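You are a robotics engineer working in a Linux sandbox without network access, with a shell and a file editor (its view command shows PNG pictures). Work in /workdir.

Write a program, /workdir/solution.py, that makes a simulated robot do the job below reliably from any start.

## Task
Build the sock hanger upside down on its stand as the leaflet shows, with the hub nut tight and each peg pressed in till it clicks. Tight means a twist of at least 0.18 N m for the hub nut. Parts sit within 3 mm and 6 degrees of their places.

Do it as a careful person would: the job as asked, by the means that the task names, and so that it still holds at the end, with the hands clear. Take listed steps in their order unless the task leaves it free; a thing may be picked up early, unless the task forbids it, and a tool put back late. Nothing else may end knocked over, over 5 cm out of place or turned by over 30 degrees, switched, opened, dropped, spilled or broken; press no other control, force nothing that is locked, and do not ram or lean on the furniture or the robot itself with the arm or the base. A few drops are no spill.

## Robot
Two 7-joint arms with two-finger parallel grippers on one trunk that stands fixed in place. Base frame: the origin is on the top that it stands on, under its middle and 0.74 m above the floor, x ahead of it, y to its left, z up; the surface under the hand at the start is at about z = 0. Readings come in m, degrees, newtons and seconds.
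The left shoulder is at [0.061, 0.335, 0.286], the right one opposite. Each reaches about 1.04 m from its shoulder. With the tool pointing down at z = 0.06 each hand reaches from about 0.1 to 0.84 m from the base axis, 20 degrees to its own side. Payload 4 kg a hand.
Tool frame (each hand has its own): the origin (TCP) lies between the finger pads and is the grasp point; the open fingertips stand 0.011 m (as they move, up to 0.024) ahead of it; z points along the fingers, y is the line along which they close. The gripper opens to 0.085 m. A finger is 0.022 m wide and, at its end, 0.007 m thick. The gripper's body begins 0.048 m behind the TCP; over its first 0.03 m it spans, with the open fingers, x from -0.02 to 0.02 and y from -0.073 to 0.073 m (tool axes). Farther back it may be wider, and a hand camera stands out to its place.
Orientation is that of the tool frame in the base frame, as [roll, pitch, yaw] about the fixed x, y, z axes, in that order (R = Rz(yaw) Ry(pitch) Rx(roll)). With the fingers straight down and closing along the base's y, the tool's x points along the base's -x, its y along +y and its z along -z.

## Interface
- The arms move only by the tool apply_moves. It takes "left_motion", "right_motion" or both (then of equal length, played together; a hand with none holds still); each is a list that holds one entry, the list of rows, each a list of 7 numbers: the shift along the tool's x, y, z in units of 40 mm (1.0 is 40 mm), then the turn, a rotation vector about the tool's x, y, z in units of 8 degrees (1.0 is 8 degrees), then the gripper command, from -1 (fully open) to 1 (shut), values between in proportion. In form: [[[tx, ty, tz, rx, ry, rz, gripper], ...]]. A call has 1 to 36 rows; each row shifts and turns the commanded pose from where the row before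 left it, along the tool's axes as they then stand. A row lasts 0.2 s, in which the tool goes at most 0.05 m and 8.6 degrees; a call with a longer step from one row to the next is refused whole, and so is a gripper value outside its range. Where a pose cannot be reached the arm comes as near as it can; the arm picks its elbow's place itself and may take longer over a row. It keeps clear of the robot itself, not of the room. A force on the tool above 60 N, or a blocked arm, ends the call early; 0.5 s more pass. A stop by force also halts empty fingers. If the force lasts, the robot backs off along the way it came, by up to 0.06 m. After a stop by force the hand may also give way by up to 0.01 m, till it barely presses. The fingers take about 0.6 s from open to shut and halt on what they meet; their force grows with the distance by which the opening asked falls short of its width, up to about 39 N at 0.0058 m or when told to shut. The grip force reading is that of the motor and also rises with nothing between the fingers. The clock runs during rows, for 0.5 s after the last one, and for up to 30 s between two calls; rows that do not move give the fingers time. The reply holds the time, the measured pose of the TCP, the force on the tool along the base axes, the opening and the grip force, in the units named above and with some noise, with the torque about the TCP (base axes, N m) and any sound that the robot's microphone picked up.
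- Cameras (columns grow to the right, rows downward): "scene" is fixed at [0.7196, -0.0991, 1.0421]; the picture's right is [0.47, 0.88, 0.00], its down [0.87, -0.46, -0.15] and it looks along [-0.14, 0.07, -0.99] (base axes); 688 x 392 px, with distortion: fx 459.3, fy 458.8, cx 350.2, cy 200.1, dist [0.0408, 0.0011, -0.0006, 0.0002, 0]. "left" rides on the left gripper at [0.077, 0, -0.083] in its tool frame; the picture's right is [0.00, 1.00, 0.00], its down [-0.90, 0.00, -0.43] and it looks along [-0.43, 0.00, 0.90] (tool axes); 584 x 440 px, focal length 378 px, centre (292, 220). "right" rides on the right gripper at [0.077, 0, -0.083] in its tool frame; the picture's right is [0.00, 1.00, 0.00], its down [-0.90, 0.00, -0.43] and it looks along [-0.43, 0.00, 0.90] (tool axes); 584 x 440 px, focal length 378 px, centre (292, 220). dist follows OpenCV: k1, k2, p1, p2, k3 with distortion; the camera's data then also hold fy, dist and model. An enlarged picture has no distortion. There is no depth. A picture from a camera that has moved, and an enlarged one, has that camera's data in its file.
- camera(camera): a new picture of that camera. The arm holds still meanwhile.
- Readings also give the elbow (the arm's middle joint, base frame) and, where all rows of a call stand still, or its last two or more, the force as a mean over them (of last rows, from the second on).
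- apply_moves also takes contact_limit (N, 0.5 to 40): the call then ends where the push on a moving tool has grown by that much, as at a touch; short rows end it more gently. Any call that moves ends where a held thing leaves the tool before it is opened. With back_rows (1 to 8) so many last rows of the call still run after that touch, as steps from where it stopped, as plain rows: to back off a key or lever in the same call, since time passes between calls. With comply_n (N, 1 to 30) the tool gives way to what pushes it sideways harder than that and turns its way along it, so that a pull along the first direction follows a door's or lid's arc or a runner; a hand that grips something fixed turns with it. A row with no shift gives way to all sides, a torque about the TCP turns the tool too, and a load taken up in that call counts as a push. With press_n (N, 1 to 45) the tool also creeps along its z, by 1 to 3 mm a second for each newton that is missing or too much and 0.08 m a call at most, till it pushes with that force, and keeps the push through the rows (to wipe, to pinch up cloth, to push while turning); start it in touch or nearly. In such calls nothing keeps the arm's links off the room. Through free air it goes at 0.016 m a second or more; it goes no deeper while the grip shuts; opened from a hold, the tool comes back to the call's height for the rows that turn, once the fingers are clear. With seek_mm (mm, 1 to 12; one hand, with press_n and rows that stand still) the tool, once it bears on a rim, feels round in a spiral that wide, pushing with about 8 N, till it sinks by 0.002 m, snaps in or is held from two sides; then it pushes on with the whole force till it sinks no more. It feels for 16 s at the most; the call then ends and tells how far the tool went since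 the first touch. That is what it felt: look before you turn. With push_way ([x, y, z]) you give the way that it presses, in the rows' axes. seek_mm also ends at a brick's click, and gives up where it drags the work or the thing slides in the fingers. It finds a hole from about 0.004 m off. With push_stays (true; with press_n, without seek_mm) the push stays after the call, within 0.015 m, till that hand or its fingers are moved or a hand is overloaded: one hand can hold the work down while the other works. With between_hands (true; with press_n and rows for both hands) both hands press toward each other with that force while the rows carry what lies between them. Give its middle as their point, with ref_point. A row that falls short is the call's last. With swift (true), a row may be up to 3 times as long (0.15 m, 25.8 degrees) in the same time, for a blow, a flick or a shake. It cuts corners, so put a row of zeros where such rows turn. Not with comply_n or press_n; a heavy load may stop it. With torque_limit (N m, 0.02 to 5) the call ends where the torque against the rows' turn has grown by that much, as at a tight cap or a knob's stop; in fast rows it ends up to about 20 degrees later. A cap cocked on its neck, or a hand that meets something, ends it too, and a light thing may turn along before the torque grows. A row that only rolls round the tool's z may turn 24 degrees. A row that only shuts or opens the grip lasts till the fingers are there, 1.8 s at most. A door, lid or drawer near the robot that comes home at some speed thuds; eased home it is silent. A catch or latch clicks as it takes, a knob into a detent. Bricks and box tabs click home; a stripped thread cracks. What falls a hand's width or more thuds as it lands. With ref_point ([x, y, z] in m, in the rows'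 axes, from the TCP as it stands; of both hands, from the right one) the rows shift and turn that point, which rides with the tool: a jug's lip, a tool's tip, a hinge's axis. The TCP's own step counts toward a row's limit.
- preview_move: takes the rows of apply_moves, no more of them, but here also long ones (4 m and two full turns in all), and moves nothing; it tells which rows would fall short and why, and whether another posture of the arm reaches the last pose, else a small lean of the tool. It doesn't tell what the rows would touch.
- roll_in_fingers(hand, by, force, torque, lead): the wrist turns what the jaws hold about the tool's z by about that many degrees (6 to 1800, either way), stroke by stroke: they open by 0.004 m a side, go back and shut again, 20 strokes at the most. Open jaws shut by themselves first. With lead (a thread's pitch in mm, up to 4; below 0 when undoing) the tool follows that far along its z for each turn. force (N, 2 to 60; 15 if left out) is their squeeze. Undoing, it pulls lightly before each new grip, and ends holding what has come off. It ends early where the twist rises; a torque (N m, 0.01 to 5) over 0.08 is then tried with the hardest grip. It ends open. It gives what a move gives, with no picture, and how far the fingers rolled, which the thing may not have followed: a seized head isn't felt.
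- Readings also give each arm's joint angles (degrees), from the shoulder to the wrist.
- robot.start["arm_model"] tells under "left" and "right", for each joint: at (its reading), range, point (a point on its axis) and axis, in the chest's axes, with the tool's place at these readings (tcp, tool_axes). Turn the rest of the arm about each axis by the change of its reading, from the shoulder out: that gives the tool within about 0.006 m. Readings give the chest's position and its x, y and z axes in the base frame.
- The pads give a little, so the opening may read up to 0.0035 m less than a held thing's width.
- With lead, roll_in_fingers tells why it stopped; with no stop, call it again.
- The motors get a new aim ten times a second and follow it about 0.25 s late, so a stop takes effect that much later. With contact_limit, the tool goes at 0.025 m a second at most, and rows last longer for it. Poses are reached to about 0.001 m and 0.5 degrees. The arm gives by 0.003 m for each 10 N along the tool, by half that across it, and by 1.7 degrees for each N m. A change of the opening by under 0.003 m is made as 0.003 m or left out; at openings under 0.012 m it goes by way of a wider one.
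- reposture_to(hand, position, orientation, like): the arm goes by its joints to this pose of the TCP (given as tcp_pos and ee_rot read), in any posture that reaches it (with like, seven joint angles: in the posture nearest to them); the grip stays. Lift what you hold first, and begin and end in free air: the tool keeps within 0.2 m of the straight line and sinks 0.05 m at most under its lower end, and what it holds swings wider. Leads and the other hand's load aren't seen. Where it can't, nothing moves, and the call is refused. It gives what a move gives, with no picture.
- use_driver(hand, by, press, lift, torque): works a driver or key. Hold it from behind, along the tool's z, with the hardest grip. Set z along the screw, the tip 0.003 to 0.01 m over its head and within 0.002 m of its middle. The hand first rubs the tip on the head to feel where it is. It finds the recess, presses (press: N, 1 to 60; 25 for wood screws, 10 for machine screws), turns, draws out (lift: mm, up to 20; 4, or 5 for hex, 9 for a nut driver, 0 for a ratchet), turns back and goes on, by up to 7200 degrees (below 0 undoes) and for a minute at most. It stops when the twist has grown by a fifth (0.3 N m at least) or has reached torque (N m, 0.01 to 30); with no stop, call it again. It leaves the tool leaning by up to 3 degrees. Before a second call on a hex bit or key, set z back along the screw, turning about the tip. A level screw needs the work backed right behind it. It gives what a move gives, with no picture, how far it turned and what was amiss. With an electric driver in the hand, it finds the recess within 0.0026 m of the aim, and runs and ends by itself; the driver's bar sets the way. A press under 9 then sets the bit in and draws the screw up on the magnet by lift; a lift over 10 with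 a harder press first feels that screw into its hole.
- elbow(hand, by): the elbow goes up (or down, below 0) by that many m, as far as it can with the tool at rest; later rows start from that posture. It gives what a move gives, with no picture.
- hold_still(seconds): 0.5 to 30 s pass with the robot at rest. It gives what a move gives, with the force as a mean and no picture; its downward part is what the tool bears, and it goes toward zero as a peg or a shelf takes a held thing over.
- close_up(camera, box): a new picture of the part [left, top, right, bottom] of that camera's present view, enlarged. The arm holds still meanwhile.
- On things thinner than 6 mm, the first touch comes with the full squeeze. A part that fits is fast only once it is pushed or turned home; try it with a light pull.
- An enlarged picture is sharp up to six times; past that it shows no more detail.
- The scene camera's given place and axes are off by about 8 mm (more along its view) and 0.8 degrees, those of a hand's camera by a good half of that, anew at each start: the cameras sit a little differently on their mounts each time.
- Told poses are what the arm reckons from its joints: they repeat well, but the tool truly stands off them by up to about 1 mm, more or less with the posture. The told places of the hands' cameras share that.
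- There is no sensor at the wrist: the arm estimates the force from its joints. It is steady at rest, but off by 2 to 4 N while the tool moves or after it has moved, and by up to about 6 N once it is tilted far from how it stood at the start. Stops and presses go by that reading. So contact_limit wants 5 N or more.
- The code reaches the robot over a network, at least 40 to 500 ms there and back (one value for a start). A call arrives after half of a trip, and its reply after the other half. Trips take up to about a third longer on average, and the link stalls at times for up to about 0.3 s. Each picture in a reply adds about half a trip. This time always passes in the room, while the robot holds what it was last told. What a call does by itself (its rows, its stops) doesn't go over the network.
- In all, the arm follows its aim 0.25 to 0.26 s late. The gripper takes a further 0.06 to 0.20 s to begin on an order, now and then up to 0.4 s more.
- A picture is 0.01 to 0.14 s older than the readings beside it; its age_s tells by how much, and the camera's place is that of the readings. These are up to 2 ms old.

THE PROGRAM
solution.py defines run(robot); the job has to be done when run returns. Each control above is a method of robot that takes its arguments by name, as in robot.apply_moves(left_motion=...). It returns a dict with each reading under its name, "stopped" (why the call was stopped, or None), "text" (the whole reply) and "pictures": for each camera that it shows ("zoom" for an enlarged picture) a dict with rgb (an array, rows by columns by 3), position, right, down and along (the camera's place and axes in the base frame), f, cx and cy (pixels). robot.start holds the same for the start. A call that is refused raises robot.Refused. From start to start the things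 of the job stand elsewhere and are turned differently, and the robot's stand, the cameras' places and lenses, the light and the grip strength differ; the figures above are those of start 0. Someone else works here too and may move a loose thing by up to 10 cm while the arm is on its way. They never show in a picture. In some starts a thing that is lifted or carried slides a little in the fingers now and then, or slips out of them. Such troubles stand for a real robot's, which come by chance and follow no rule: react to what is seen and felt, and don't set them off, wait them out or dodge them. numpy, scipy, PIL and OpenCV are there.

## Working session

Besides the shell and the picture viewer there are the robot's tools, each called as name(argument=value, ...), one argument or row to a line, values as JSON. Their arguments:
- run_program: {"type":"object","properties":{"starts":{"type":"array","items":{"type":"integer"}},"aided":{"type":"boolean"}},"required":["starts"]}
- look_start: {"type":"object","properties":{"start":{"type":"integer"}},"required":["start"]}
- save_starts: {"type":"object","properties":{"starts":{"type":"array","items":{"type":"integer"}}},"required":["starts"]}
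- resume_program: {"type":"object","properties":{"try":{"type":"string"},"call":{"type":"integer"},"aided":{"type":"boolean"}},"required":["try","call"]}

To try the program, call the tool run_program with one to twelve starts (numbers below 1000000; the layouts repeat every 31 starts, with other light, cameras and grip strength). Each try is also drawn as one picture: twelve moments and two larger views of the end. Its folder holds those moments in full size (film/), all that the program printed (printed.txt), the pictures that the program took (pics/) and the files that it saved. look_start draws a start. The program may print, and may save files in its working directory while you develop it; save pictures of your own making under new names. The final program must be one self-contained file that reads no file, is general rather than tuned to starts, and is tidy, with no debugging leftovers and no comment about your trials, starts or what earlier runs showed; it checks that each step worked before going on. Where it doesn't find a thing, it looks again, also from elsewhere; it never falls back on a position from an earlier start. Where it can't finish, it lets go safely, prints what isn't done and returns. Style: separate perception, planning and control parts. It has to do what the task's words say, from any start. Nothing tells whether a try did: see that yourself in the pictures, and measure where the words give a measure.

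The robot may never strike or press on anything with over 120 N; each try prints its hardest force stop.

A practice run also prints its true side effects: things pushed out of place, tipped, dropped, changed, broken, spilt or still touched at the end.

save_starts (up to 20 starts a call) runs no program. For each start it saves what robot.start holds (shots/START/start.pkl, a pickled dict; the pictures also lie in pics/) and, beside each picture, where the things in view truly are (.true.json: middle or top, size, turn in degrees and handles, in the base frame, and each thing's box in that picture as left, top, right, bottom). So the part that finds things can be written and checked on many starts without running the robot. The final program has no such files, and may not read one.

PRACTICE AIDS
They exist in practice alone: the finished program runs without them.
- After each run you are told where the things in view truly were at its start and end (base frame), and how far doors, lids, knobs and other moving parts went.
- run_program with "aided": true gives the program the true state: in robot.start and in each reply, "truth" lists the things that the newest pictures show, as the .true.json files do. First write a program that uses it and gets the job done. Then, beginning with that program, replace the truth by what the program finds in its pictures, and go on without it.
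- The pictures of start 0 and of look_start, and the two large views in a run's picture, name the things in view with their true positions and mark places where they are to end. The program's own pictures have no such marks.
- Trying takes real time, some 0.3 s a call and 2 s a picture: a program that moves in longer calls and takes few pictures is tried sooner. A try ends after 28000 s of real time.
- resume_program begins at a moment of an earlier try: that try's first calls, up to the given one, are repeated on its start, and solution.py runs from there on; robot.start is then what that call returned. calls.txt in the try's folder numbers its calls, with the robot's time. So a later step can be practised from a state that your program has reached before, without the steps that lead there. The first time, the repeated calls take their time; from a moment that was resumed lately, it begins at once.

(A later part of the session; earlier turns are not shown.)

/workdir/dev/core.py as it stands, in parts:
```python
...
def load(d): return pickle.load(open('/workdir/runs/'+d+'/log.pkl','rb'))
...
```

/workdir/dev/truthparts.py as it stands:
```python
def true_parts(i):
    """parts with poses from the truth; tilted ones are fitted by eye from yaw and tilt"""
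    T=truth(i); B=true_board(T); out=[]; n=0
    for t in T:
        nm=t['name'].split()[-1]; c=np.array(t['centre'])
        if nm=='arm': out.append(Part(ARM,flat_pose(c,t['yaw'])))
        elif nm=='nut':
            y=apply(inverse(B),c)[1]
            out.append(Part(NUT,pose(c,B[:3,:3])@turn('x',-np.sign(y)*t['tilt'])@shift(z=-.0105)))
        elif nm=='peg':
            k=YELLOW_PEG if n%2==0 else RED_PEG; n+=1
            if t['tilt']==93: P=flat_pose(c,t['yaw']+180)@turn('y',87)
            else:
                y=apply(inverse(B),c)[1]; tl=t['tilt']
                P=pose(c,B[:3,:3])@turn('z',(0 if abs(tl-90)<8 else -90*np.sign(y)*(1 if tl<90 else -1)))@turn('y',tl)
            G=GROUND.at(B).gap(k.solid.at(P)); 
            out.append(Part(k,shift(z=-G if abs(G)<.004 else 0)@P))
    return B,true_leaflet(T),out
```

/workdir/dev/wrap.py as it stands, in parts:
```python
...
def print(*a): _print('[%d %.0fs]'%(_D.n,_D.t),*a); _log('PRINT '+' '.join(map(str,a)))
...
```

```bash
cd /workdir; sed -n 341,680p src/f_job.py
```

```text
        self.park(giver)

    def fetch(self, kind, index):
        """Returns a hand that holds a part of that kind, ready for its seat."""
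        seat = self.bench.seat(kind, index)
        strains = {hand: hand.reach.strain(shift(z=HOVER[kind]) @ seat @ kind.grips[0]) for hand in self.hands}
        fitters = [hand for hand in self.hands if strains[hand] <= max(0.8, min(strains.values()))]
        self.next_hands = [self.partner(hand) for hand in fitters] if kind in PEG_HOLES else fitters
        if not self.candidates(kind):
            self.search(kind)
        hand, part = self.choose(self.candidates(kind), self.next_hands)
        self.pick(hand, self.inspect(hand, part), detour_cost if hand in self.next_hands else lambda load: 0.0)
        if is_ready(hand.load) and hand in fitters:
            return hand
        if self.partner(hand) not in fitters:
            raise Mishap(f"the {kind.name} needs another grip")
        self.hand_over(hand, self.partner(hand))
        return self.partner(hand)

    def clear_the_stand(self):
        """Moves aside the pegs and the nut if the finished arms would hem them in."""
        bench, passed = self.bench, []
        self.next_hands = self.hands

        def hemmed_in(part, most_cost):
            obstacles = Solid.union([bench.fixed(), HANGER.at(bench.board @ HUB_ON_BOARD)])
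            return not any(plan_grasp(part, obstacles, hand.reach, 0.0, most_cost=most_cost) for hand in self.hands)

        while True:
            doubtful = [part for kind in (NUT, *PEG_HOLES) for part in self.candidates(kind)
                        if spacing_on_plan(part.pose, bench.hub) < 0.19
                        and all(spacing_on_plan(part.pose, place) > 12 * MM for place in passed)
                        and any(hemmed_in(Part(kind, part.level_frame() @ turn("z", end) @ kind.lies[0]), 3.5) for end in (0, 180))]
            if not doubtful:
                return
            hand, part = self.choose(doubtful, self.hands)
            part = self.inspect(hand, part)
            if hemmed_in(part, 5.0):
                self.pick(hand, part, lambda load: 0.0)
                self.put_aside(hand)
                part = bench.loose[-1]
            passed.append(part.pose)

    # ----- Fitting -----

    def refit_hub(self, view, hidden_by=()):
        bench = self.bench
        screens = bench.fitted_solids() + list(hidden_by)
        hub, score = max((fit_pose([view], HUB, bench.hub @ turn("z", by), (2, 2, 0.3, 0, 0, 2), NEAR, screens)
                          for by in (0, -4, 4)), key=lambda fit: fit[1] - angle(fit[0], bench.hub) / 60)
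        if score < 0.35:
            raise Lost("the hub was not made out")
        bench.hub = hub

    def over_hub(self, hand, height):
        """The easiest upright tool pose on the hub's axis, with the jaws between the arms."""
        tools = [self.bench.hub @ tool_down((0, 0, height), yaw) for yaw in range(45, 360, 90)]
        return min(tools, key=lambda tool: hand.reach.effort(tool, 0.5 * hand.roll))

    def turn_hub_to_its_stop(self):
        """Takes up the hub's play in its stand, so that tightening the nut will not twist it under the arms."""
        bench = self.bench
        hand = self.hand_for(bench.hub[:3, 3])
        tool = self.over_hub(hand, 12 * MM + fingertip(8 * MM))
        hand.travel(shift(z=STANDOFF) @ tool, bench.obstacles(), 30 * MM)
        self.refit_hub(hand.zoom(HUB.solid.at(bench.hub).corners))
        tool = self.over_hub(hand, 12 * MM + fingertip(8 * MM))
        hand.slide(shift(z=12 * MM) @ tool, exact=True)
        if hand.feel(tool) < 3 * MM and hand.shut_on(8 * MM):
            hand.turn_against(bench.hanger_yaw() + HUB_PLAY + 2, 0.25)
        hand.set_opening(30 * MM)
        hand.slide(shift(z=STANDOFF) @ hand.aim)
        self.refit_hub(hand.zoom(HUB.solid.at(bench.hub).corners))

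    def fit_all(self, kind, recheck=False):
        for _ in range(3):
            for index in range(kind.count):
                if (kind, index) not in self.bench.fitted:
                    self.persist(self.fit, kind, index, attempts=12)
                    print(f"Fitted {kind.name} {index + 1} of {kind.count}.")
            if not recheck or self.persist(self.check_the_arms):
                return
        raise Unfinished("the arms do not stay on their pins")

    def fit(self, kind, index):
        if kind in PEG_HOLES and abs(self.bench.hanger_yaw()) > 2:
            self.straighten()
        hand = self.fetch(kind, index)
        seat_it = {ARM: self.lay_arm, NUT: self.start_nut}.get(kind, self.press_peg)
        for _ in range(3):
            if seat_it(hand, index, self.line_up(hand, index)):
                self.setbacks = []
                return
        raise Mishap(f"the {kind.name} does not go onto its seat")

    def seat_for(self, hand, index):
        """The seat of the held part; of a round part's seats, the one easiest for the arm."""
        kind, in_hand = hand.load.kind, hand.load.in_hand
        turns = {ARM: [0], NUT: range(0, 360, 15)}.get(kind, (0, 180))
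        seats = [self.bench.seat(kind, index) @ turn("z", by) for by in turns]
        seats = [seat for seat in seats if self.has_room(hand, seat @ inverse(in_hand))]
        if not seats:
            raise Mishap(f"the {kind.name} cannot be fitted in this grip")
        roll = 0.0 if kind is NUT else hand.roll
        return min(seats, key=lambda seat: min(hand.reach.effort(seat @ inverse(in_hand), roll), 9)
                   + angle(seat, hand.held().pose) / 900)

    def has_room(self, hand, tool):
        """Whether the fingers keep off the hanger as they press in a peg and let go of it."""
        return hand.load.kind not in PEG_HOLES or all(
            self.bench.fixed().gap(gripper(hand.load.width + more).at(tool)) > 1 * MM for more in (0, RELEASE))

    def line_up(self, hand, index):
        """Hovers over the seat and sees it and the held part in one picture. Returns the tool pose that seats it."""
        bench, kind = self.bench, hand.load.kind
        seat = self.seat_for(hand, index)
        on_seat = inverse(bench.seat(kind, index)) @ seat
        hand.travel(shift(z=HOVER[kind]) @ seat @ inverse(hand.load.in_hand), bench.obstacles())
        if kind in PEG_HOLES:
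            below = apply(seat, box(-35, 35, -35, 35, 30, 30))
        else:
            below = HUB.solid.at(bench.hub).corners.reshape(-1, 3)
        view = hand.zoom(np.vstack([below, hand.held().solid().corners.reshape(-1, 3)]), 5 * MM)
        self.check_load(hand, view)
        if kind in PEG_HOLES:
            self.refit_arms(view, [index], [hand.held().solid()])
        else:
            self.refit_hub(view, [hand.held().solid()])
        tool = bench.seat(kind, index) @ on_seat @ inverse(hand.load.in_hand)
        if not is_ready(hand.load) or not self.has_room(hand, tool):
            raise Mishap(f"the {kind.name} has slid in the fingers")
        return tool

    def refit_arms(self, view, indices, hidden_by=()):
        """Follows some of the fastened arms, and with them the whole hanger."""
        bench, places = self.bench, {}
        screens = bench.fitted_solids(but=[ARM]) + list(hidden_by)
        for index, by in itertools.product(indices, (0, -2.5, 2.5, -5, 5)):
            if index not in places:
                guess = bench.hub @ turn("z", by) @ inverse(bench.hub) @ bench.fitted[ARM, index].pose
                seen, score = fit_pose([view], ARM.shape, guess, (2, 2, 0.2, 0, 0, 1), NEAR[1:], screens)
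                if score > 0.55:
                    places[index] = seen
        if 2 * len(places) < len(indices):
            raise Lost("the arms were not made out")
        bench.move_arms(places)

    def sighting(self, view, kind, seat, spread, but=None):
        """A part as it is seen near its seat."""
        return Part(kind, *fit_pose([view], kind.shape, seat, spread, NEAR[1:], self.bench.fitted_solids([but])))

    def arm_on_pin(self, view, index):
        """Enters the arm at that pin as fitted if it lies true, else as loose. Returns whether it is fitted."""
        bench = self.bench
        bench.fitted.pop((ARM, index), None)
        seat = bench.seat(ARM, index)
        arm = self.sighting(view, ARM, seat, (2, 2, 2, 1, 2, 2))
        if arm.score > SURE and distance(arm.pose, seat) < 2.5 * MM and angle(arm.pose, seat) < 3:
            bench.fitted[ARM, index] = Part(ARM, flat_pose([*arm.pose[:2, 3], seat[2, 3]], yaw_of(arm.pose[:3, 0])))
        else:
            bench.loose.append(arm)
        return (ARM, index) in bench.fitted

    def lay_arm(self, hand, index, tool):
        bench = self.bench
        hand.slide(shift(z=15 * MM) @ tool, exact=True)
        if hand.feel(shift(z=-2 * MM) @ tool, 4 * MM) > 5.5 * MM:
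            hand.slide(shift(z=HOVER[ARM]) @ tool)
            return False
        hand.release()
        hand.slide(shift(z=45 * MM) @ tool)
        view = hand.zoom(np.vstack([apply(bench.seat(ARM, index), ARM_BODY), apply(bench.hub, box(-36, 36, -36, 36, 0, 0))]), 5 * MM)
        if not self.arm_on_pin(view, index):
            raise Mishap("the arm does not lie true on its pin")
        return True

    def view_of_hanger(self, height=0.15):
        hand = self.hand_for(self.bench.hub[:3, 3])
        hand.travel(self.over_hub(hand, height), self.bench.obstacles(), FULL_OPENING)
        return hand, hand.view()

    def check_the_arms(self):
        _, view = self.view_of_hanger()
        self.refit_hub(view)
        return all([self.arm_on_pin(view, index) for index in range(ARM.count)])

    def start_nut(self, hand, index, tool):
        """Sets the nut on the stud and gives it its first turns."""
        tool = NUT_ON_STUD @ inverse(NUT_ON_HUB) @ tool
        hand.slide(shift(z=8 * MM) @ tool, exact=True)
        hand.feel(shift(z=-4 * MM) @ tool, 6 * MM)
        hand.load = None
        self.screw(hand)
        nut = self.nut_on_stud(hand)
        if nut is None:
            raise Mishap("the nut did not take the thread")
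        self.bench.fitted[NUT, index] = nut
        return True

    def screw(self, hand):
        """Turns the nut by up to two turns. Returns whether it came tight."""
        reply = self.link.call("roll_in_fingers", hand=hand.side, by=720, torque=NUT_TORQUE, lead=THREAD_PITCH_MM)
        hand.aim, hand.opening = hand.tool, hand.gap
        return "twist" in (reply["stopped"] or "")

    def nut_on_stud(self, hand):
        """Lifts the open fingers and looks. Returns the nut if it sits square on the stud."""
        bench = self.bench
        hand.set_opening(NUT.width + 2 * RELEASE)
        hand.slide(shift(z=30 * MM) @ hand.aim)
        bench.fitted.pop((NUT, 0), None)
        seat = bench.hub @ NUT_ON_HUB @ shift(z=3 * MM)
        nut = self.sighting(hand.zoom(NUT.solid.at(seat).corners), NUT, seat, (1.5, 1.5, 4, 2, 2, 0))
        if nut.score > SURE and spacing_on_plan(nut.pose, seat) < 3 * MM and angle_between(nut.pose[:3, 2], UP) < 4:
            bench.fitted[NUT, 0] = nut
            return nut
        bench.loose.append(Part(NUT, nut.pose, 0.8))
        return None

    def straddle_nut(self, hand):
        nut = self.bench.fitted[NUT, 0].pose
        tool = pose(nut[:3, 3] + NUT.grips[0][:3, 3], self.over_hub(hand, 0.04)[:3, :3])
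        hand.travel(shift(z=STANDOFF) @ tool, self.bench.obstacles(), NUT.width + RELEASE)
        hand.slide(shift(z=18 * MM) @ tool, exact=True)
        if hand.feel(tool) > 4 * MM:
            hand.slide(shift(z=STANDOFF) @ tool)
            raise Mishap("the fingers missed the nut")

    def tighten_nut(self):
        bench = self.bench
        for _ in range(6):
            if (NUT, 0) not in bench.fitted:
                self.fit(NUT, 0)
            hand = self.hand_for(bench.hub[:3, 3])
            self.straddle_nut(hand)
            tight = self.screw(hand) and hand.shut_on(NUT.width) and hand.turn_against(25, NUT_TORQUE)
            nut = self.nut_on_stud(hand)
            if tight and nut and nut.pose[2, 3] - bench.seat(NUT, 0)[2, 3] < 3 * MM:
                self.nut_tight = True
                print("The hub nut is tight.")
                return
        raise Mishap("the nut does not come tight")

    def straighten(self):
        """Turns the fastened hanger by its nut until the arms lie along the stand."""
        bench = self.bench
        for _ in range(4):
            hand, view = self.view_of_hanger(0.13)
            self.refit_arms(view, range(ARM.count))
            by = bench.hanger_yaw()
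            if abs(by) < 1:
                return
            self.straddle_nut(hand)
            if hand.shut_on(NUT.width):
                hand.turn_against(by, 0.15)
                bench.move_hanger(bench.hub @ turn("z", -by) @ inverse(bench.hub))
            hand.release()
            hand.slide(shift(z=STANDOFF) @ hand.aim)

    def peg_height(self, hand, kind, index):
        """How far a peg stands above its seat; infinite if none is seen there."""
        seat = self.bench.seat(kind, index)
        view = hand.zoom(apply(seat, np.vstack([PEG_BODY, box(-30, 30, -30, 30, 30, 30)])))
        with suppress(Lost):
            self.refit_arms(view, [index], [kind.solid.at(seat)])
        seat = self.bench.seat(kind, index)
        peg = max((self.sighting(view, kind, shift(z=rise * MM) @ seat, (0.4, 0.4, 3, 1, 1, 6)) for rise in (0, 5, 9)),
                  key=lambda peg: peg.score)
        return peg.pose[2, 3] - seat[2, 3] if peg.score > 0.4 else np.inf

    def find_hole(self, hand, tool, seat):
        """Touches down with the stem at and round the hole's place, and ends where it sinks deepest."""
        def touch(probe):
            over = pose(seat[:3, :2] @ probe * MM) @ tool
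            hand.slide(shift(z=PEG_STEM + 7 * MM) @ over, exact=True)
            return hand.feel(shift(z=-PEG_STEM) @ over, 2 * PEG_STEM + 4 * MM) - PEG_STEM

        heights = {}
        for probe in PROBES_MM:
            heights[probe] = touch(probe)
            if min(heights.values()) < max(PEG_STEM - 0.6 * MM, max(heights.values()) - 2.5 * MM):
                break
        deepest = min(heights, key=heights.get)
        if deepest != probe:
            touch(deepest)

    def push_on_peg(self, hand, seat):
        """Presses on the end of a standing peg with the shut fingers. Returns whether it clicked."""
        tool = frame(seat[:3, 3] + (PEG_HALF_LENGTH + fingertip(0)) * UP, -UP, hand.aim[:3, 0])
        hand.travel(shift(z=STANDOFF) @ tool, self.bench.obstacles(), 0.0)
        clicked = hand.feel(shift(z=-3 * MM) @ tool, PEG_STEM + 6 * MM) > 1 * MM and hand.press(PEG_FORCES[-1], -UP)
        hand.slide(shift(z=STANDOFF) @ tool)
        return clicked

    def press_peg(self, hand, index, tool):
        """Presses the held peg home. Once in its hole it is not pulled back, as that would lift the hanger."""
        bench, kind = self.bench, hand.load.kind
        self.link.heard_click()
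        self.find_hole(hand, tool, bench.seat(kind, index))
        clicked = any(hand.press(force, -UP) for force in PEG_FORCES)
        if not clicked and self.peg_height(hand, kind, index) > 6.5 * MM:
            hand.slide(shift(z=HOVER[kind]) @ tool)
            return False
        overlap = apply(inverse(hand.load.in_hand), fingertip(kind.width) * UP)[2] + PEG_HALF_LENGTH
        hand.release()
        hand.slide(shift(z=overlap + 16 * MM) @ tool)
        height = self.peg_height(hand, kind, index)
        peg = Part(kind, bench.seat(kind, index), 0.6)
        if not clicked and height == np.inf:
            bench.loose.append(peg)
            raise Mishap(f"the {kind.name} is not in its hole")
        bench.fitted[kind, index] = peg
        if not clicked or 3 * MM < height < np.inf:
            clicked = self.push_on_peg(hand, peg.pose) or clicked
        if not clicked:
            self.unclicked.append((kind, index))
        return True

    def check_the_hanger(self):
        self.straighten()
        _, view = self.view_of_hanger()
        for (kind, index), part in self.bench.fitted.items():
            if self.sighting(view, kind, part.pose, (1.5, 1.5, 1.5, 1, 1, 3), part).score < 0.3:
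                print(f"The {kind.name} {index + 1} could not be confirmed in the last picture.")


def run(robot):
    job = Job(robot)
    try:
        job.build()
    except Unfinished as reason:
        print(f"Stopped because {reason}.")
    job.let_go()
    left = job.left_to_do()
    print(f"Not done: {', '.join(left)}." if left else "The sock hanger is built.")
```

```bash
cd /workdir; cat dev/wrap.py dev/build.sh; cat /tmp/edit1.py | head -20; cat /tmp/x.py; ls; ls dev; ls tries 2>/dev/null | head -40
```

```text
# ---------------- development wrapper ----------------
import pickle as _pk, time as _tm, traceback as _tb, io as _io
_plain_run = run
class _D: depth=0; n=0; t=0.0; out=None; job=None; states=None; hook=None
def _log(s):
    if _D.out: _D.out.write('%3d %6.1f %s%s\n'%(_D.n,_D.t,' '*_D.depth,s)); _D.out.flush()
def _fmt(x):
    if isinstance(x,np.ndarray) and x.shape==(4,4):
        return '<%.1f %.1f %.1f y%.1f t%.0f>'%(*(x[:3,3]*1000),yaw_of(x[:3,0] if abs(x[2,2])>.5 else x[:3,2]),min(angle_between(x[:3,2],UP),angle_between(x[:3,2],-UP)))
    if isinstance(x,np.ndarray): return str(np.round(x,3).tolist()) if x.size<8 else '[..]'
    if isinstance(x,Part): return '%s%s s%.2f'%(x.kind.name,_fmt(x.pose),x.score)
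    if isinstance(x,Load): return 'Load(%s %s w%.0f)'%(x.kind.name,np.round(untwist(x.in_hand)*[1e3,1e3,1e3,1,1,1],1).tolist(),x.width*1000)
    if isinstance(x,Grasp): return 'Grasp(%s o%.0f w%.0f c%.1f)'%(_fmt(x.tool),x.opening*1000,x.load.width*1000,x.cost)
    if isinstance(x,Kind): return x.name
    if isinstance(x,Hand): return x.side
    if isinstance(x,(float,np.floating)): return '%.4g'%x
    if isinstance(x,(tuple,list)): return '('+', '.join(filter(None,map(_fmt,x)))+')' if len(x)<14 else '(%d)'%len(x)
    if isinstance(x,(str,int,bool,np.bool_)) or x is None: return str(x)
    return ''
def _trace(f,name,enter=True):
    def g(*a,**k):
        if enter: _log('%s %s'%(name,_fmt(a))); _D.depth+=1
        try: r=f(*a,**k)
        except Exception as e:
            if enter: _D.depth-=1
            raise
        if enter: _D.depth-=1
        if r is not None or not enter: _log('%s -> %s'%(name,_fmt(r)))
        if _D.hook: _D.hook(name,a,k,r)
        return r
    return g
for _n in 'find_the_bench calibrate clear_the_stand turn_hub_to_its_stop fit search inspect pick approach drag put_aside hand_over line_up lay_arm check_the_arms start_nut screw nut_on_stud tighten_nut straighten press_peg find_hole push_on_peg take_stock peg_height check_the_hanger look_at park'.split():
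    if hasattr(Job,_n): setattr(Job,_n,_trace(getattr(Job,_n),_n,_n not in('peg_height','park','look_at')) if _n not in('park','look_at') else getattr(Job,_n))
for _n in 'feel press shut_on turn_against'.split(): setattr(Hand,_n,_trace(getattr(Hand,_n),_n,False))
def _outer(f,name):
    def g(*a,**k):
        busy=getattr(_D,'busy',False); _D.busy=True
        try: return f(*a,**k) if busy else _trace(f,name,False)(*a,**k)
        finally: _D.busy=busy
    return g
for _n in 'find_board find_leaflet calibrate find_parts locate fit_load fit_pose plan_grasp plan_drag plan_put_aside plan_handover'.split(): globals()[_n]=_outer(globals()[_n],_n)
_print=print
def print(*a): _print('[%d %.0fs]'%(_D.n,_D.t),*a); _log('PRINT '+' '.join(map(str,a)))
def _pack(r):
    r=dict(r); r['pictures']={c:dict(p,rgb=cv2.imencode('.png',p['rgb'])[1]) for c,p in r.get('pictures',{}).items()}; return r
class _Recorder:
    def __init__(s,robot,folder='.'):
        s.robot,s.start,s.Refused=robot,robot.start,robot.Refused; s.f=open(folder+'/calls.pkl','wb'); _pk.dump((0,'start',{},_pack(robot.start)),s.f)
    def __getattr__(s,name):
        def call(**k):
            _D.n+=1
            try: r=getattr(s.robot,name)(**k)
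            except s.Refused as e: _log('REFUSED %s %s'%(name,e)); _pk.dump((_D.n,name,k,str(e)),s.f); raise
            dt=r.get('t',_D.t)-_D.t; _D.t+=dt; _pk.dump((_D.n,name,k,_pack(r)),s.f); s.f.flush()
            side=k.get('hand') or ('left' if 'left_motion' in k else 'right' if 'right_motion' in k else None)
            opts=' '.join('%s=%s'%(a,_fmt(b)) for a,b in k.items() if 'motion' not in a and a!='hand')
            if side:
                T=pose(r[side+'_tcp_pos'],Rotation.from_euler('xyz',r[side+'_ee_rot'],degrees=True).as_matrix())
                extra=' '.join('%s=%s'%(a,b) for a,b in r.items() if b and not a.startswith(('left','right','chest')) and a not in('t','text','pictures','truth'))
                _log('# %s %s%s %s +%.1fs %s g%.1f F%s q2=%.0f q7=%.0f ez%.2f %s'%(side[0].upper(),name.replace('apply_moves','mv'),len(k.get(side+'_motion',[[]])[0]) or '',opts,dt,_fmt(T),r[side+'_finger_gap']*1000,np.round(r[side+'_ft_force']).astype(int).tolist(),r[side+'_joint angles'][1],r[side+'_joint angles'][6],r[side+'_elbow'][2],extra))
            else: _log('# %s %s'%(name,opts))
            return r
        return call
def _state(job):
    part=lambda p:(p.kind.name,p.pose,p.score); b=job.bench
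    return dict(n=_D.n,bench=(b.board,b.leaflet,b.hub,[part(p) for p in b.loose],{(k[0].name,k[1]):part(p) for k,p in b.fitted.items()}),
        hands=[(h.correction,h.aim,h.opening,job.boards.get(h)) for h in job.hands],tight=job.nut_tight)
def _restore(job,st):
    K={k.name:k for k in KINDS}; part=lambda p:Part(K[p[0]],p[1],p[2]); b=st['bench']
    job.bench=Bench(b[0],b[1],b[2],[part(p) for p in b[3]],{(K[k[0]],k[1]):part(p) for k,p in b[4].items()})
    for h,(c,a,o,bd) in zip(job.hands,st['hands']): h.correction,h.aim,h.opening=c,a,o; job.boards[h]=bd
    job.nut_tight=st['tight']
_persist=Job.persist
def _persist_logged(self,step,*a,**k):
    _D.job=self
    if self.bench and _D.states and not any(h.load for h in self.hands): _pk.dump(_state(self),_D.states); _D.states.flush(); _log('STATE saved')
    return _persist(self,step,*a,**k)
Job.persist=_persist_logged
def _stream(path):
    with open(path,'rb') as f:
        while True:
            try: yield _pk.load(f)
            except EOFError: return
def _unpack(r):
    r=dict(r); r['pictures']={c:dict(p,rgb=cv2.imdecode(p['rgb'],-1)) for c,p in r.get('pictures',{}).items()}; return r
RESUME=None
def run(robot,folder='.'):
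    _D.out=open(folder+'/trace.txt','w'); _D.states=open(folder+'/states.pkl','wb'); _D.n=0; _D.t=robot.start['t']; _D.depth=0
    rec=_Recorder(robot,folder); c0=_tm.process_time()
    try:
        if RESUME:
            st,start=_pk.loads(RESUME); now=robot.start; rec.start=_unpack(start); job=Job(rec); job.link.readings.update(now); _D.n=st['n']; _restore(job,st)
            try: _rest(job)
            except Unfinished as e: print('Stopped',e)
            job.let_go()
        else: _plain_run(rec)
    except Exception: _log(_tb.format_exc()); _print(_tb.format_exc()[-900:])
    _print('calls %d, t %.0f, cpu %.0f'%(_D.n,_D.t,_tm.process_time()-c0))
def _rest(self):
    if not any(k[0] is ARM for k in self.bench.fitted):
        self.persist(self.clear_the_stand, attempts=14); self.persist(self.turn_hub_to_its_stop)
    if (NUT,0) not in self.bench.fitted: self.fit_all(ARM, recheck=True); self.fit_all(NUT)
    if not self.nut_tight: self.persist(self.tighten_nut)
    self.persist(self.straighten)
    for kind in PEG_HOLES: self.fit_all(kind)
    self.persist(self.check_the_hanger)
#!/bin/bash
# dev build: source + logging wrapper + optional extra from stdin args
cd /workdir; cat src/*.py dev/wrap.py "$@" > solution.py; python -c "import ast;ast.parse(open('/workdir/solution.py').read())"
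import re
def sub(path, old, new, count=1):
    s = open(path).read()
    assert s.count(old) >= 1, (path, old)
    assert count != 1 or s.count(old) == 1, (path, old, s.count(old))
    open(path, 'w').write(s.replace(old, new))
B, C, D, E, F = ['/workdir/src/' + n for n in ('b_models.py', 'c_perception.py', 'd_planning.py', 'e_control.py', 'f_job.py')]

def _plain_run(robot):
    job = Job(robot); job.find_the_bench(); hand = job.hands[1]; job.calibrate(hand)
    for pos, yaw in (((0.696,-0.295,0.006),90),((0.518,-0.334,0.018),3)):
        arm = flat_pose(pos, yaw)
        for x in (PIN_HOLE, MIDDLE_HOLE, OUTER_HOLE):
            spot = apply(arm, (x*MM,0,6*MM))
            tools=[tool_down(spot+0.032*UP, yaw+by)@shift(x=-0.05) for by in (0,180)]
            tool=min(tools,key=lambda t:hand.reach.effort(t,0))
            hand.travel(tool, job.bench.fixed(), FULL_OPENING)
            hand.zoom([spot], 12*MM)
        spot = apply(arm,(0,0,0))
        for by in (90,270):
            tool = tool_down(spot+0.04*UP, yaw+by)@shift(x=0.03)
            hand.travel(tool, job.bench.fixed(), FULL_OPENING)
            hand.zoom(apply(arm,ARM_BODY), 3*MM)
__pycache__
dev
old
pics
runs
shots
solution.py
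src
start0
build.sh
cal.pkl
col.pkl
core.py
dims.py
exp_common.py
fake.py
fitcore.py
geometry0.py
lib0.py
lib1.py
mk.sh
model3.py
mont.py
rp.py
showlog.py
t1.py
t10.py
t11.py
t12.py
t13.py
t14.py
t2.py
t3.py
t4.py
t5.py
t6.py
t7.py
t8.py
t9.py
tr
truthparts.py
ts
wrap.py
```

```bash
cd /workdir; ls runs shots; python - <<'E'
import json,glob
for s in sorted(glob.glob('shots/*'),key=lambda p:int(p.split('/')[-1])):
    f=glob.glob(s+'/pics/*scene.true.json')
    d=json.load(open(f[0]))
    if s.endswith('/0'): print(json.dumps(d)[:2500])
E
cat dev/fake.py
```

```text
runs:
002_start1
003_start1
004_start0
005_start3
006_start0
006_start4
006_start8
007_start3
008_start3
009_start3
010_start0
010_start1
010_start11
010_start3
010_start5
010_start9
011_start1
011_start11
011_start3
011_start5
012_start0
012_start11
012_start2
012_start4
013_start0
fake0
fake1
fake11
fake11t
fake1t
fake3
fake5
fake5t
fake7
fake9

shots:
0
1
10
11
2
3
4
5
6
7
8
9
{"time_s": 0.0, "things": [{"name": "hanger arm", "centre": [0.545, -0.253, 0.018], "size": [0.121, 0.02, 0.012], "yaw": 148.0, "tilt": 0, "foot_top_z": [0.012, 0.024], "box": [248, 209, 264, 264]}, {"name": "hanger arm", "centre": [0.696, -0.295, 0.006], "size": [0.121, 0.02, 0.012], "yaw": 90.0, "tilt": 180, "foot_top_z": [0.0, 0.012], "box": [243, 288, 296, 323]}, {"name": "hanger arm", "centre": [0.518, -0.334, 0.018], "size": [0.121, 0.02, 0.012], "yaw": 3.0, "tilt": 0, "foot_top_z": [0.012, 0.024], "box": [201, 217, 235, 269]}, {"name": "hanger arm", "centre": [0.393, -0.223, 0.018], "size": [0.121, 0.02, 0.012], "yaw": 177.0, "tilt": 0, "foot_top_z": [0.012, 0.024], "box": [224, 147, 254, 198]}, {"name": "swivel peg", "centre": [0.36, 0.069, 0.019], "size": [0.017, 0.017, 0.067], "yaw": -81.0, "tilt": 93, "foot_top_z": [0.009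, 0.03], "box": [332, 95, 355, 115]}, {"name": "swivel peg", "centre": [0.66, -0.051, 0.019], "size": [0.017, 0.017, 0.067], "yaw": 19.0, "tilt": 93, "foot_top_z": [0.009, 0.03], "box": [348, 229, 371, 252]}, {"name": "swivel peg", "centre": [0.645, 0.133, 0.019], "size": [0.017, 0.017, 0.067], "yaw": -51.0, "tilt": 93, "foot_top_z": [0.009, 0.03], "box": [419, 183, 434, 211]}, {"name": "swivel peg", "centre": [0.432, -0.066, 0.019], "size": [0.017, 0.017, 0.067], "yaw": 123.0, "tilt": 93, "foot_top_z": [0.009, 0.03], "box": [299, 142, 314, 168]}, {"name": "swivel peg", "centre": [0.529, -0.036, 0.019], "size": [0.017, 0.017, 0.067], "yaw": 40.0, "tilt": 93, "foot_top_z": [0.009, 0.03], "box": [324, 179, 353, 194]}, {"name": "swivel peg", "centre": [0.519, 0.234, 0.019], "size": [0.017, 0.017, 0.067], "yaw": 173.0, "tilt": 93, "foot_top_z": [0.009, 0.03], "box": [431, 116, 447, 143]}, {"name": "swivel peg", "centre": [0.555, 0.194, 0.019], "size": [0.017, 0.017, 0.067], "yaw": -135.0, "tilt": 93, "foot_top_z": [0.009, 0.03], "box": [417, 144, 446, 157]}, {"name": "swivel peg", "centre": [0.371, 0.168, 0.019], "size": [0.017, 0.017, 0.067], "yaw": 178.0, "tilt": 93, "foot_top_z": [0.009, 0.03], "box": [375, 76, 392, 102]}, {"name": "hub nut", "centre": [0.658, -0.16, 0.023], "size": [0.058, 0.058, 0.021], "yaw": -112.0, "tilt": 0, "foot_top_z": [0.012, 0.033], "box": [303, 249, 328, 275]}, {"name": "hanger hub", "centre": [0.505, -0.11, 0.055], "size": [0.072, 0.072, 0.081], "yaw": 135.0, "tilt": 0, "foot_top_z": [0.014, 0.095], "box": [285, 172, 318, 204]}, {"name": "hanger work board", "centre": [0.505, -0.11, 0.038], "size": [
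"""A crude kinematic stand-in for the robot, to shake out coding errors offline."""
from core import *
exec(open('/workdir/dev/truthparts.py').read())
RGB={ARM:(50,150,140),NUT:(235,228,215),YELLOW_PEG:(225,190,60),RED_PEG:(185,60,50)}
LIGHT=unit([0.3,0.5,1.0])
def render(pic,size,items):
    w,h=size; C=pose(pic['position'],np.column_stack([pic[k] for k in('right','down','along')]))
    out=np.zeros((h,w,3),np.float32); out[:]=(190,195,175); depth=np.full((h,w),9.,np.float32)
    v=View(dict(pic,rgb=np.zeros((h,w,3),np.uint8)))
    xs,ys=np.meshgrid(np.arange(w),np.arange(h))
    K=np.array([[v.focal[0],0,v.centre[0]],[0,v.focal[1],v.centre[1]],[0,0,1]])
    n=cv2.undistortPoints(np.dstack([xs,ys]).reshape(-1,1,2).astype(np.float32),K,v.dist).reshape(h,w,2) if v.dist.any() else (np.dstack([xs,ys])-v.centre)/v.focal
    rays=(np.dstack([n,np.ones((h,w))])@C[:3,:3].T).astype(np.float32); eye=C[:3,3]
    for solid,col,bores in items:
        for cs,pl in zip(solid.corners,solid.planes):
            loc=apply(inverse(C),cs)
            if loc[:,2].max()<0.02: continue
            u=v.pixels(loc)
            if loc[:,2].min()<0.02: x0,y0,x1,y1=0,0,w,h
            else: x0,y0=np.clip(u.min(0)-2,0,[w,h]).astype(int); x1,y1=np.clip(u.max(0)+3,0,[w,h]).astype(int)
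            if x1<=x0 or y1<=y0: continue
            pl=np.unique(pl.round(7),axis=0).astype(np.float32)
            r=rays[y0:y1,x0:x1]; s=r@pl[:,:3].T; hh=(pl[:,:3]@eye+pl[:,3]).astype(np.float32)
            t=-hh/np.where(abs(s)<1e-9,1e-9,s)
            te=np.where(s<0,t,-9); k=te.argmax(2); te=te.max(2); tl=np.where(s>=0,t,9).min(2)
            m=(te<tl)&(te>0.01)&(te<depth[y0:y1,x0:x1])
            sh=(0.55+0.45*np.clip(pl[:,:3]@LIGHT,-.2,1))[k[m]]
            if bores is not None:
                P=eye+r[m]*te[m][:,None]
                sh=sh*np.where((np.linalg.norm(P[:,None]-bores,axis=2)<.00355).any(1),.3,1)
            out[y0:y1,x0:x1][m]=sh[:,None]*col; depth[y0:y1,x0:x1][m]=te[m]
    return cv2.GaussianBlur(out,(0,0),.7).clip(0,255).astype(np.uint8)
class H: pass
class Fake:
    class Refused(Exception): pass
    def __init__(s,i,trouble=None):
        s.start=shot(i); s.B,s.L,s.parts=true_parts(i); s.hub=s.B@HUB_ON_BOARD; s.t=0; s.n=0; s.h={}; s.first=True
        s.trouble=trouble or (lambda s:None); s.seated={}; s.pics=0; s.c0=time.process_time(); s.cpu=0
        for side in('left','right'):
            h=s.h[side]=H(); h.tool=tool_of(s.start,side); h.gap=.085; h.part=None; h.reach=Reach(s.start,side); h.q7=s.start[side+'_joint angles'][6]; h.force=np.zeros(3); h.stud=False
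    def enter(s): d=time.process_time()-s.c0; s.t+=d; s.cpu+=d; s.n+=1; s.trouble(s)
    def reply(s,stopped=None,**kw):
        r=dict(t=s.t,stopped=stopped,text='',pictures={},heard=None); r.update(kw)
        for n,h in s.h.items():
            r[n+'_tcp_pos']=h.tool[:3,3].round(4).tolist(); r[n+'_ee_rot']=Rotation.from_matrix(h.tool[:3,:3]).as_euler('xyz',degrees=True).round(1).tolist()
            r[n+'_finger_gap']=h.gap; r[n+'_ft_force']=h.force.tolist(); r[n+'_wrist_torque']=[0,0,0]; r[n+'_joint angles']=[0,30,0,80,0,70,h.q7]; r[n+'_elbow']=h.reach.joints_at(h.tool)[0].tolist(); r[n+'_finger_force']=0
        s.c0=time.process_time(); return {k:r[k] for k in('stopped','text','pictures')} if r['pictures'] else r
    def items(s):
        it=[(BOARD.solid.some(slice(1)).at(s.B),(150,104,62),None),(BOARD.solid.some(slice(1,None)).at(s.B),(205,150,92),None),(HUB.solid.at(s.hub),(225,220,210),None),(EASEL.at(s.L),(220,220,205),None)]
        it+=[(p.kind.shape.solid.at(p.pose),RGB[p.kind],apply(p.pose,[(x*MM,0,.006) for x in(PIN_HOLE,MIDDLE_HOLE,OUTER_HOLE)]) if p.kind is ARM else None) for p in s.parts]
        return it+[(gripper(h.gap).some(FINGERS).at(h.tool),(25,25,25),None) for h in s.h.values()]
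    def pic(s,cam):
        p=dict(s.start['pictures'][cam])
        if cam!='scene':
            C=s.h[cam].tool@CAMERA_ON_TOOL; p.update(position=C[:3,3],right=C[:3,0],down=C[:3,1],along=C[:3,2])
        return p
    def camera(s,camera):
        s.enter(); p=s.pic(camera); s.t+=.4; s.pics+=1
        if camera=='scene' and s.first: s.first=False
        else: p['rgb']=render(p,p['rgb'].shape[1::-1],s.items())
        return s.reply(pictures={camera:p})
    def close_up(s,camera,box):
        s.enter(); p=s.pic(camera); k=584/(box[2]-box[0]); s.t+=.4; s.pics+=1
        p.update(f=p['f']*k,cx=(p['cx']-box[0])*k,cy=(p['cy']-box[1])*k); p.pop('fy',None)
        p['rgb']=render(p,(584,int((box[3]-box[1])*k)),s.items())
        return s.reply(pictures={'zoom':p})
    def seat_near(s,p):
        for i in range(p.kind.count):
            S=seat_on(s.hub,p.kind,i)
            if spacing_on_plan(S,p.pose)<.002 and abs(S[2,3]-p.pose[2,3])<.03 and angle_between(S[:3,2],p.pose[:3,2])<6: return S
    def blocked(s,h):
        p=h.part
        if p:
            S=s.seat_near(p)
            if S is not None: return p.pose[2,3]<S[2,3]+{ARM:0,NUT:.007}.get(p.kind,.004)-1e-4 and p not in s.seated
            return Solid.union([GROUND.at(s.B),STAND.at(s.B)]).gap(p.solid())<-3e-4
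        return Solid.union([GROUND.at(s.B)]+[q.solid() for q in s.parts]).near(h.tool[:3,3],.08).gap(gripper(h.gap).some(slice(2)).at(h.tool))<-2e-4
    def go(s,h,T):
        h.q7+=wrap(h.reach.roll(T)-h.reach.roll(h.tool))
        if h.part: h.part.pose=T@inverse(h.tool)@h.part.pose
        if h.stud or h.part in s.seated and h.part.kind is NUT:
            D=s.hub@turn('z',wrap(yaw_of(T[:3,0])-yaw_of(h.tool[:3,0])))@inverse(s.hub); s.hub=D@s.hub
            for p in s.seated:
                if p is not h.part: p.pose=D@p.pose
        h.tool=T
    def audit(s,side,h):
        o=[x for n,x in s.h.items() if n!=side][0]
        body=gripper(h.gap).at(h.tool)
        obs={'ground':GROUND.at(s.B),'walls':Solid(WALLS).at(s.B),'easel':EASEL.at(s.L),'hand':gripper(o.gap).at(o.tool)}
        obs.update({'%s%d'%(p.kind.name,i):p.solid() for i,p in enumerate(s.parts) if p is not h.part and distance(p.pose,h.tool)<.2})
        for n,ob in obs.items():
            g=ob.gap(body)
            if g<-.0025: print('   !! call %d %s gripper hits %s by %.0f mm'%(s.n,side,n,-g*1000))
            if h.part and o.part is not h.part and ob.gap(h.part.solid())<-.003 and s.seat_near(h.part) is None: print('   !! call %d %s load hits %s'%(s.n,side,n))
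        if abs(h.q7)>180: print('   !! call %d %s q7 %.0f'%(s.n,side,h.q7))
        if h.reach.strain(h.tool)>=1: print('   !! call %d %s strain'%(s.n,side))
    def settle(s,p):
        S=s.seat_near(p)
        if p in s.seated: return
        if S is not None and p.pose[2,3]-S[2,3]<.01:
            if p.kind is ARM: p.pose=S; s.seated[p]=1
            return
        lv=p.level_frame(); p.pose=flat_pose([*lv[:2,3],.04],yaw_of(lv[:3,0]))@p.kind.lies[0]
        for _ in range(6): p.pose=shift(z=-GROUND.at(s.B).gap(p.solid()))@p.pose
    def grip(s,h,want):
        if want>h.gap+.001:
            p,h.part,h.stud,h.gap=h.part,None,False,want
            if p and not any(o.part is p for o in s.h.values()): s.settle(p)
        elif not h.part and not h.stud and want<h.gap-.001:
            pts=apply(h.tool,[(x,y,fingertip(h.gap)-d) for x in(-.008,0,.008) for d in(.001,.008) for y in np.linspace(-h.gap/2,h.gap/2,41)])
            ys=np.tile(np.linspace(-h.gap/2,h.gap/2,41),6)
            for p in s.parts:
                ins=p.solid().ranges(pts).min(0)<.0003
                if ins.any() and np.ptp(ys[ins])>want:
                    h.part=p; h.gap=np.ptp(ys[ins])
                    if p.kind is not NUT and not any(o.part is p for o in s.h.values() if o is not h) and p not in s.seated:
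                        d=h.tool[:3,1]@p.pose[:3,:3]; k=abs(d).argmax(); a=p.pose[:3,k]*np.sign(d[k]); c=p.pose[:3,3].copy()
                        p.pose=pose(c)@twist([0,0,0,*(unit(np.cross(a,h.tool[:3,1]))*angle_between(a,h.tool[:3,1]))])@pose(-c)@p.pose
                        h.gap={ARM:(.121,.02,.012)}.get(p.kind,(.015,.012,.067))[k]; p.pose=pose(h.tool[:3,1]*((h.tool-p.pose)[:3,3]@h.tool[:3,1]))@p.pose; return
                    if p not in s.seated and not any(o.part is p for o in s.h.values() if o is not h): p.pose=pose(-h.tool[:3,1]*(ys[ins].min()+ys[ins].max())/2)@p.pose
                    return
            if want<.008 and distance(h.tool,s.hub@shift(z=.036))<.006: h.stud=True; h.gap=.008
            else: h.gap=want
    def apply_moves(s,left_motion=None,right_motion=None,contact_limit=None,press_n=None,torque_limit=None,push_way=None,seek_mm=None):
        s.enter(); side='left' if left_motion else 'right'; rows=(left_motion or right_motion)[0]; h=s.h[side]; s.t+=.7
        assert 1<=len(rows)<=36; json.dumps(rows)
        for r in rows:
            assert np.linalg.norm(r[:3])*.04<=.05 and np.linalg.norm(r[3:6])*8<=8.6 and -1<=r[6]<=1,r
            six=np.array(r[:6])*([.04]*3+[8]*3); T0=h.tool; s.t+=max(.2,np.linalg.norm(six[:3])/.025 if contact_limit else 0)
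            s.grip(h,(1-r[6])/2*.085)
            k=int(np.linalg.norm(six[:3])/.0005)+1 if contact_limit else 1
            for j in range(1,k+1):
                if torque_limit and six[5] and (h.stud and wrap(yaw_of(s.hub[:3,0])-yaw_of(s.B[:3,0])-45,90)<-4.5 or h.part in s.seated and torque_limit>.2): return s.reply('twist')
                before=h.tool; s.go(h,T0@twist(six*j/k))
                if contact_limit==20:
                    for p in s.parts:
                        if p.solid().gap(gripper(0).at(before))<.001 and p not in s.seated: p.pose=pose((h.tool-before)[:3,3]*[1,1,0])@p.pose
                elif contact_limit and s.blocked(h): return s.reply('contact')
            if contact_limit!=20: s.audit(side,h)
        if press_n and h.part and s.seat_near(h.part) is not None:
            S=s.seat_near(h.part); s.go(h,pose((S-h.part.pose)[:3,3])@h.tool); s.seated[h.part]=1; s.t+=3
            return s.reply(heard='snap')
        return s.reply()
    def roll_in_fingers(s,hand,by,torque,lead):
        s.enter(); h=s.h[hand]; s.t+=40; nut=[p for p in s.parts if p.kind is NUT][0]; S=s.seat_near(nut); h.part=None; h.gap=.036
        if S is None: s.settle(nut); return s.reply()
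        s.seated[nut]=1; nut.pose=shift(z=max(nut.pose[2,3]-.0025-S[2,3],0))@S
        return s.reply('the twist at the wrist rose' if distance(nut.pose,S)<1e-5 else None)
    def reposture_to(s,hand,position,orientation,like):
        s.enter(); h=s.h[hand]; s.go(h,pose(position,Rotation.from_euler('xyz',orientation,degrees=True).as_matrix())); h.q7=h.reach.roll(h.tool); s.t+=5; return s.reply()
    def elbow(s,hand,by): s.enter(); return s.reply()
    def hold_still(s,seconds): s.enter(); s.t+=seconds; return s.reply()
def trouble(seed):
    rng=np.random.default_rng(seed)
    def f(s):
        for h in s.h.values():
            if h.part and h.part not in s.seated and sum(o.part is h.part for o in s.h.values())==1:
                u=rng.random()
                if u<.02: p=h.part; h.part=None; h.gap=0; p.pose=shift(x=.01,z=.05)@p.pose; s.settle(p); print('   ** call %d dropped %s'%(s.n,p.kind.name))
                elif u<.06: h.part.pose=h.tool@shift(z=.02)@twist([rng.normal()*.003,0,.002,0,rng.normal()*8,0])@shift(z=-.02)@inverse(h.tool)@h.part.pose; print('   ** call %d slid'%s.n)
        if rng.random()<.01:
            c=[p for p in s.parts if p not in s.seated and not any(h.part is p for h in s.h.values())]
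            if c:
                p=min(c,key=lambda p:min(distance(p.pose,h.tool) for h in s.h.values()))
                for _ in range(30):
                    Q=pose(heading(rng.uniform(0,360))*rng.uniform(.03,.1))@p.pose
                    if beyond_board(Q[:3,3],s.B)<-.03 and Solid.union([STAND.at(s.B),Solid(RAILS).at(s.B)]+[q.solid() for q in s.parts if q is not p]).gap(p.kind.solid.at(Q))>.004:
                        p.pose=Q; s.settle(p); print('   ** call %d moved %s'%(s.n,p.kind.name)); break
    return f
if __name__=='__main__':
    import core; exec(compile(open('/workdir/dev/wrap.py').read(),'wrap','exec'),core.__dict__); run=core.run; print=core.print
    for a in sys.argv[1:]:
        i=int(a.rstrip('t')); F=Fake(i,trouble(i) if a.endswith('t') else None); print('==== start',a)
        os.makedirs('/workdir/runs/fake'+a,exist_ok=True); run(F,'/workdir/runs/fake'+a); print('calls',F.n,'t %.0f'%F.t,'cpu %.0f'%F.cpu,'pics',F.pics,'seated',len(F.seated))
```

View /workdir/start0/pics/000_scene.png

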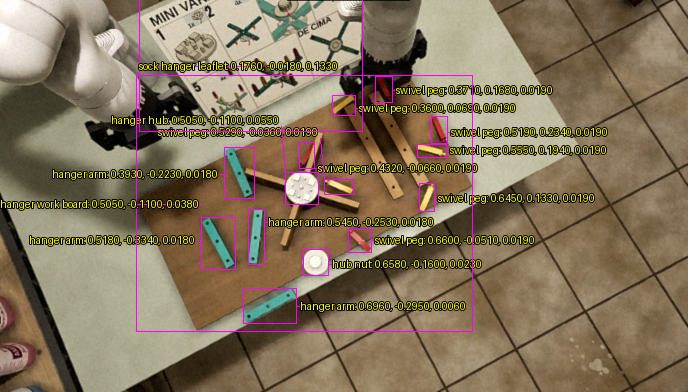

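```bash
cd /workdir; python - <<'E'
import json,glob
for s in sorted(glob.glob('shots/*'),key=lambda p:int(p.split('/')[-1])):
    f=glob.glob(s+'/pics/*scene.true.json')
    d=json.load(open(f[0]))
    hub=[t for t in d['things'] if t['name']=='hanger hub'][0]
    print(s, hub['centre'][:2], hub['yaw'], [(t['tilt'],t['centre'][2]) for t in d['things'] if t['name']=='hanger arm'], [(t['tilt'],t['centre'][2]) for t in d['things'] if t['name']=='hub nut'], [int(t['centre'][2]*1000) for t in d['things'] if t['name']=='swivel peg'])
E
cat runs/012_start11/printed.txt; cat runs/012_start0/printed.txt; cat runs/012_start2/printed.txt; cat runs/012_start4/printed.txt; ls runs/012_start11 runs/013_start0
```

```text
shots/0 [0.505, -0.11] 135.0 [(0, 0.018), (180, 0.006), (0, 0.018), (0, 0.018)] [(0, 0.023)] [19, 19, 19, 19, 19, 19, 19, 19]
shots/1 [0.505, -0.01] 135.0 [(0, 0.018), (0, 0.018), (0, 0.018), (0, 0.018)] [(19, 0.019)] [19, 19, 19, 19, 19, 19, 19, 7]
shots/2 [0.506, -0.003] -180.0 [(0, 0.018), (0, 0.018), (0, 0.018), (0, 0.018)] [(0, 0.023)] [19, 19, 19, 19, 19, 19, 19, 7]
shots/3 [0.505, -0.01] 135.0 [(0, 0.018), (0, 0.018), (0, 0.018), (0, 0.018)] [(0, 0.023)] [19, 19, 19, 19, 19, 19, 19, 19]
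shots/4 [0.505, -0.01] 135.0 [(0, 0.018), (0, 0.018), (0, 0.018), (0, 0.018)] [(20, 0.02)] [19, 19, 16, 19, 19, 19, 19, 19]
shots/5 [0.505, -0.01] 135.0 [(0, 0.018), (0, 0.018), (0, 0.018), (0, 0.018)] [(0, 0.023)] [19, 19, 19, 19, 19, 7, 19, 19]
shots/6 [0.505, -0.01] 135.0 [(0, 0.018), (0, 0.018), (0, 0.018), (0, 0.018)] [(23, 0.021)] [19, 19, 19, 8, 19, 19, 19, 19]
shots/7 [0.505, -0.01] 135.0 [(0, 0.018), (0, 0.018), (0, 0.018), (0, 0.018)] [(19, 0.019)] [19, 19, 19, 19, 18, 19, 19, 19]
shots/8 [0.505, -0.01] 135.0 [(0, 0.018), (0, 0.018), (0, 0.018), (0, 0.018)] [(0, 0.023)] [15, 8, 6, 19, 16, 19, 19, 19]
shots/9 [0.505, -0.01] 135.0 [(0, 0.018), (0, 0.018), (0, 0.018), (0, 0.018)] [(0, 0.023)] [19, 19, 19, 19, 19, 19, 19, 19]
shots/10 [0.505, -0.01] 135.0 [(0, 0.018), (0, 0.018), (0, 0.018), (0, 0.018)] [(0, 0.023)] [19, 19, 19, 19, 19, 19, 8, 19]
shots/11 [0.505, -0.01] 135.0 [(0, 0.018), (0, 0.018), (0, 0.018), (0, 0.018)] [(0, 0.023)] [19, 19, 19, 19, 19, 19, 19, 19]
[43 88s] Trying again: the yellow peg had to be drawn clear first.
[59 114s] Trying again: the arm has moved.
[78 139s] Fitted arm 1 of 4.
[95 164s] Trying again: the arm does not lie true on its pin.
[114 187s] Fitted arm 2 of 4.
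[132 209s] Fitted arm 3 of 4.
[135 213s] Trying again: the right hand finds no grasp on the arm.
[144 229s] Trying again: the arm needs another grip.
[167 264s] Fitted arm 4 of 4.
[191 348s] Fitted hub nut 1 of 1.
[209 471s] The hub nut is tight.
[231 501s] Trying again: the yellow peg needs another grip.
[266 563s] Fitted yellow peg 1 of 4.
[296 609s] Fitted yellow peg 2 of 4.
[330 669s] Fitted yellow peg 3 of 4.
[369 725s] Fitted yellow peg 4 of 4.
[379 741s] Trying again: the red peg needs another grip.
[412 803s] Fitted red peg 1 of 4.
[440 847s] Fitted red peg 2 of 4.
[474 899s] Fitted red peg 3 of 4.
[517 962s] Fitted red peg 4 of 4.
[532 982s] Not done: press yellow peg 4 in till it clicks, press red peg 4 in till it clicks.
calls 532, t 982, cpu 61
[30 56s] Trying again: the red peg had to be drawn clear first.
[72 108s] Fitted arm 1 of 4.
[92 136s] Fitted arm 2 of 4.
[108 155s] Fitted arm 3 of 4.
[127 178s] Fitted arm 4 of 4.
[147 250s] Fitted hub nut 1 of 1.
[165 370s] The hub nut is tight.
[189 402s] Trying again: the yellow peg has slid too far to be passed over.
[226 459s] Fitted yellow peg 1 of 4.
[259 504s] Fitted yellow peg 2 of 4.
[288 542s] Fitted yellow peg 3 of 4.
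[327 593s] Fitted yellow peg 4 of 4.
[358 635s] Fitted red peg 1 of 4.
[389 678s] Fitted red peg 2 of 4.
[420 724s] Fitted red peg 3 of 4.
[423 727s] Trying again: the right hand finds no grasp on the red peg.
[428 743s] Trying again: the left hand finds no grasp on the red peg.
[432 758s] Trying again: the right hand finds no grasp on the red peg.
[461 800s] Trying again: no loose red peg was found.
[490 834s] Trying again: no loose red peg was found.
[519 869s] Trying again: no loose red peg was found.
[548 902s] Trying again: no loose red peg was found.
[577 934s] Trying again: no loose red peg was found.
[607 970s] Trying again: no loose red peg was found.
[637 1004s] Trying again: no loose red peg was found.
[667 1040s] Trying again: no loose red peg was found.
[697 1076s] Trying again: no loose red peg was found.
[697 1076s] Stopped because no loose red peg was found.
[698 1079s] Not done: fit 1 x red peg, press yellow peg 4 in till it clicks.
calls 698, t 1079, cpu 101
[44 81s] Trying again: the yellow peg has moved.
[83 138s] Fitted arm 1 of 4.
[101 164s] Fitted arm 2 of 4.
[120 198s] Fitted arm 3 of 4.
[128 213s] Trying again: the arm is not where it was seen.
[148 246s] Fitted arm 4 of 4.
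[169 322s] Fitted hub nut 1 of 1.
[189 451s] The hub nut is tight.
[229 519s] Fitted yellow peg 1 of 4.
[259 566s] Fitted yellow peg 2 of 4.
[294 621s] Fitted yellow peg 3 of 4.
[324 671s] Fitted yellow peg 4 of 4.
[354 721s] Fitted red peg 1 of 4.
[387 775s] Fitted red peg 2 of 4.
[419 829s] Fitted red peg 3 of 4.
[460 891s] Fitted red peg 4 of 4.
[465 898s] The sock hanger is built.
calls 465, t 898, cpu 53
[45 79s] Trying again: the hub was not made out.
[77 125s] Fitted arm 1 of 4.
[97 155s] Fitted arm 2 of 4.
[108 174s] Trying again: the arm slipped out of the right hand.
[128 204s] Fitted arm 3 of 4.
[148 234s] Fitted arm 4 of 4.
[160 252s] Trying again: the hub nut needs another grip.
[185 333s] Fitted hub nut 1 of 1.
[204 468s] The hub nut is tight.
[226 497s] Trying again: the yellow peg slipped out of the right hand.
[257 552s] Fitted yellow peg 1 of 4.
[288 606s] Fitted yellow peg 2 of 4.
[310 645s] Trying again: the yellow peg slipped out of the right hand.
[339 696s] Fitted yellow peg 3 of 4.
[373 757s] Trying again: the arms were not made out.
[374 765s] Trying again: the yellow peg slipped out of the right hand.
[405 816s] Fitted yellow peg 4 of 4.
[437 872s] Fitted red peg 1 of 4.
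[470 925s] Fitted red peg 2 of 4.
[510 989s] Fitted red peg 3 of 4.
[542 1042s] Fitted red peg 4 of 4.
[547 1050s] The sock hanger is built.
calls 547, t 1050, cpu 61
runs/012_start11:
calls.pkl
calls.txt
film
film.png
pics
printed.txt
solution.py
states.pkl
trace.txt

runs/013_start0:
calls.pkl
calls.txt
film
film.png
pics
printed.txt
solution.py
states.pkl
trace.txt
```

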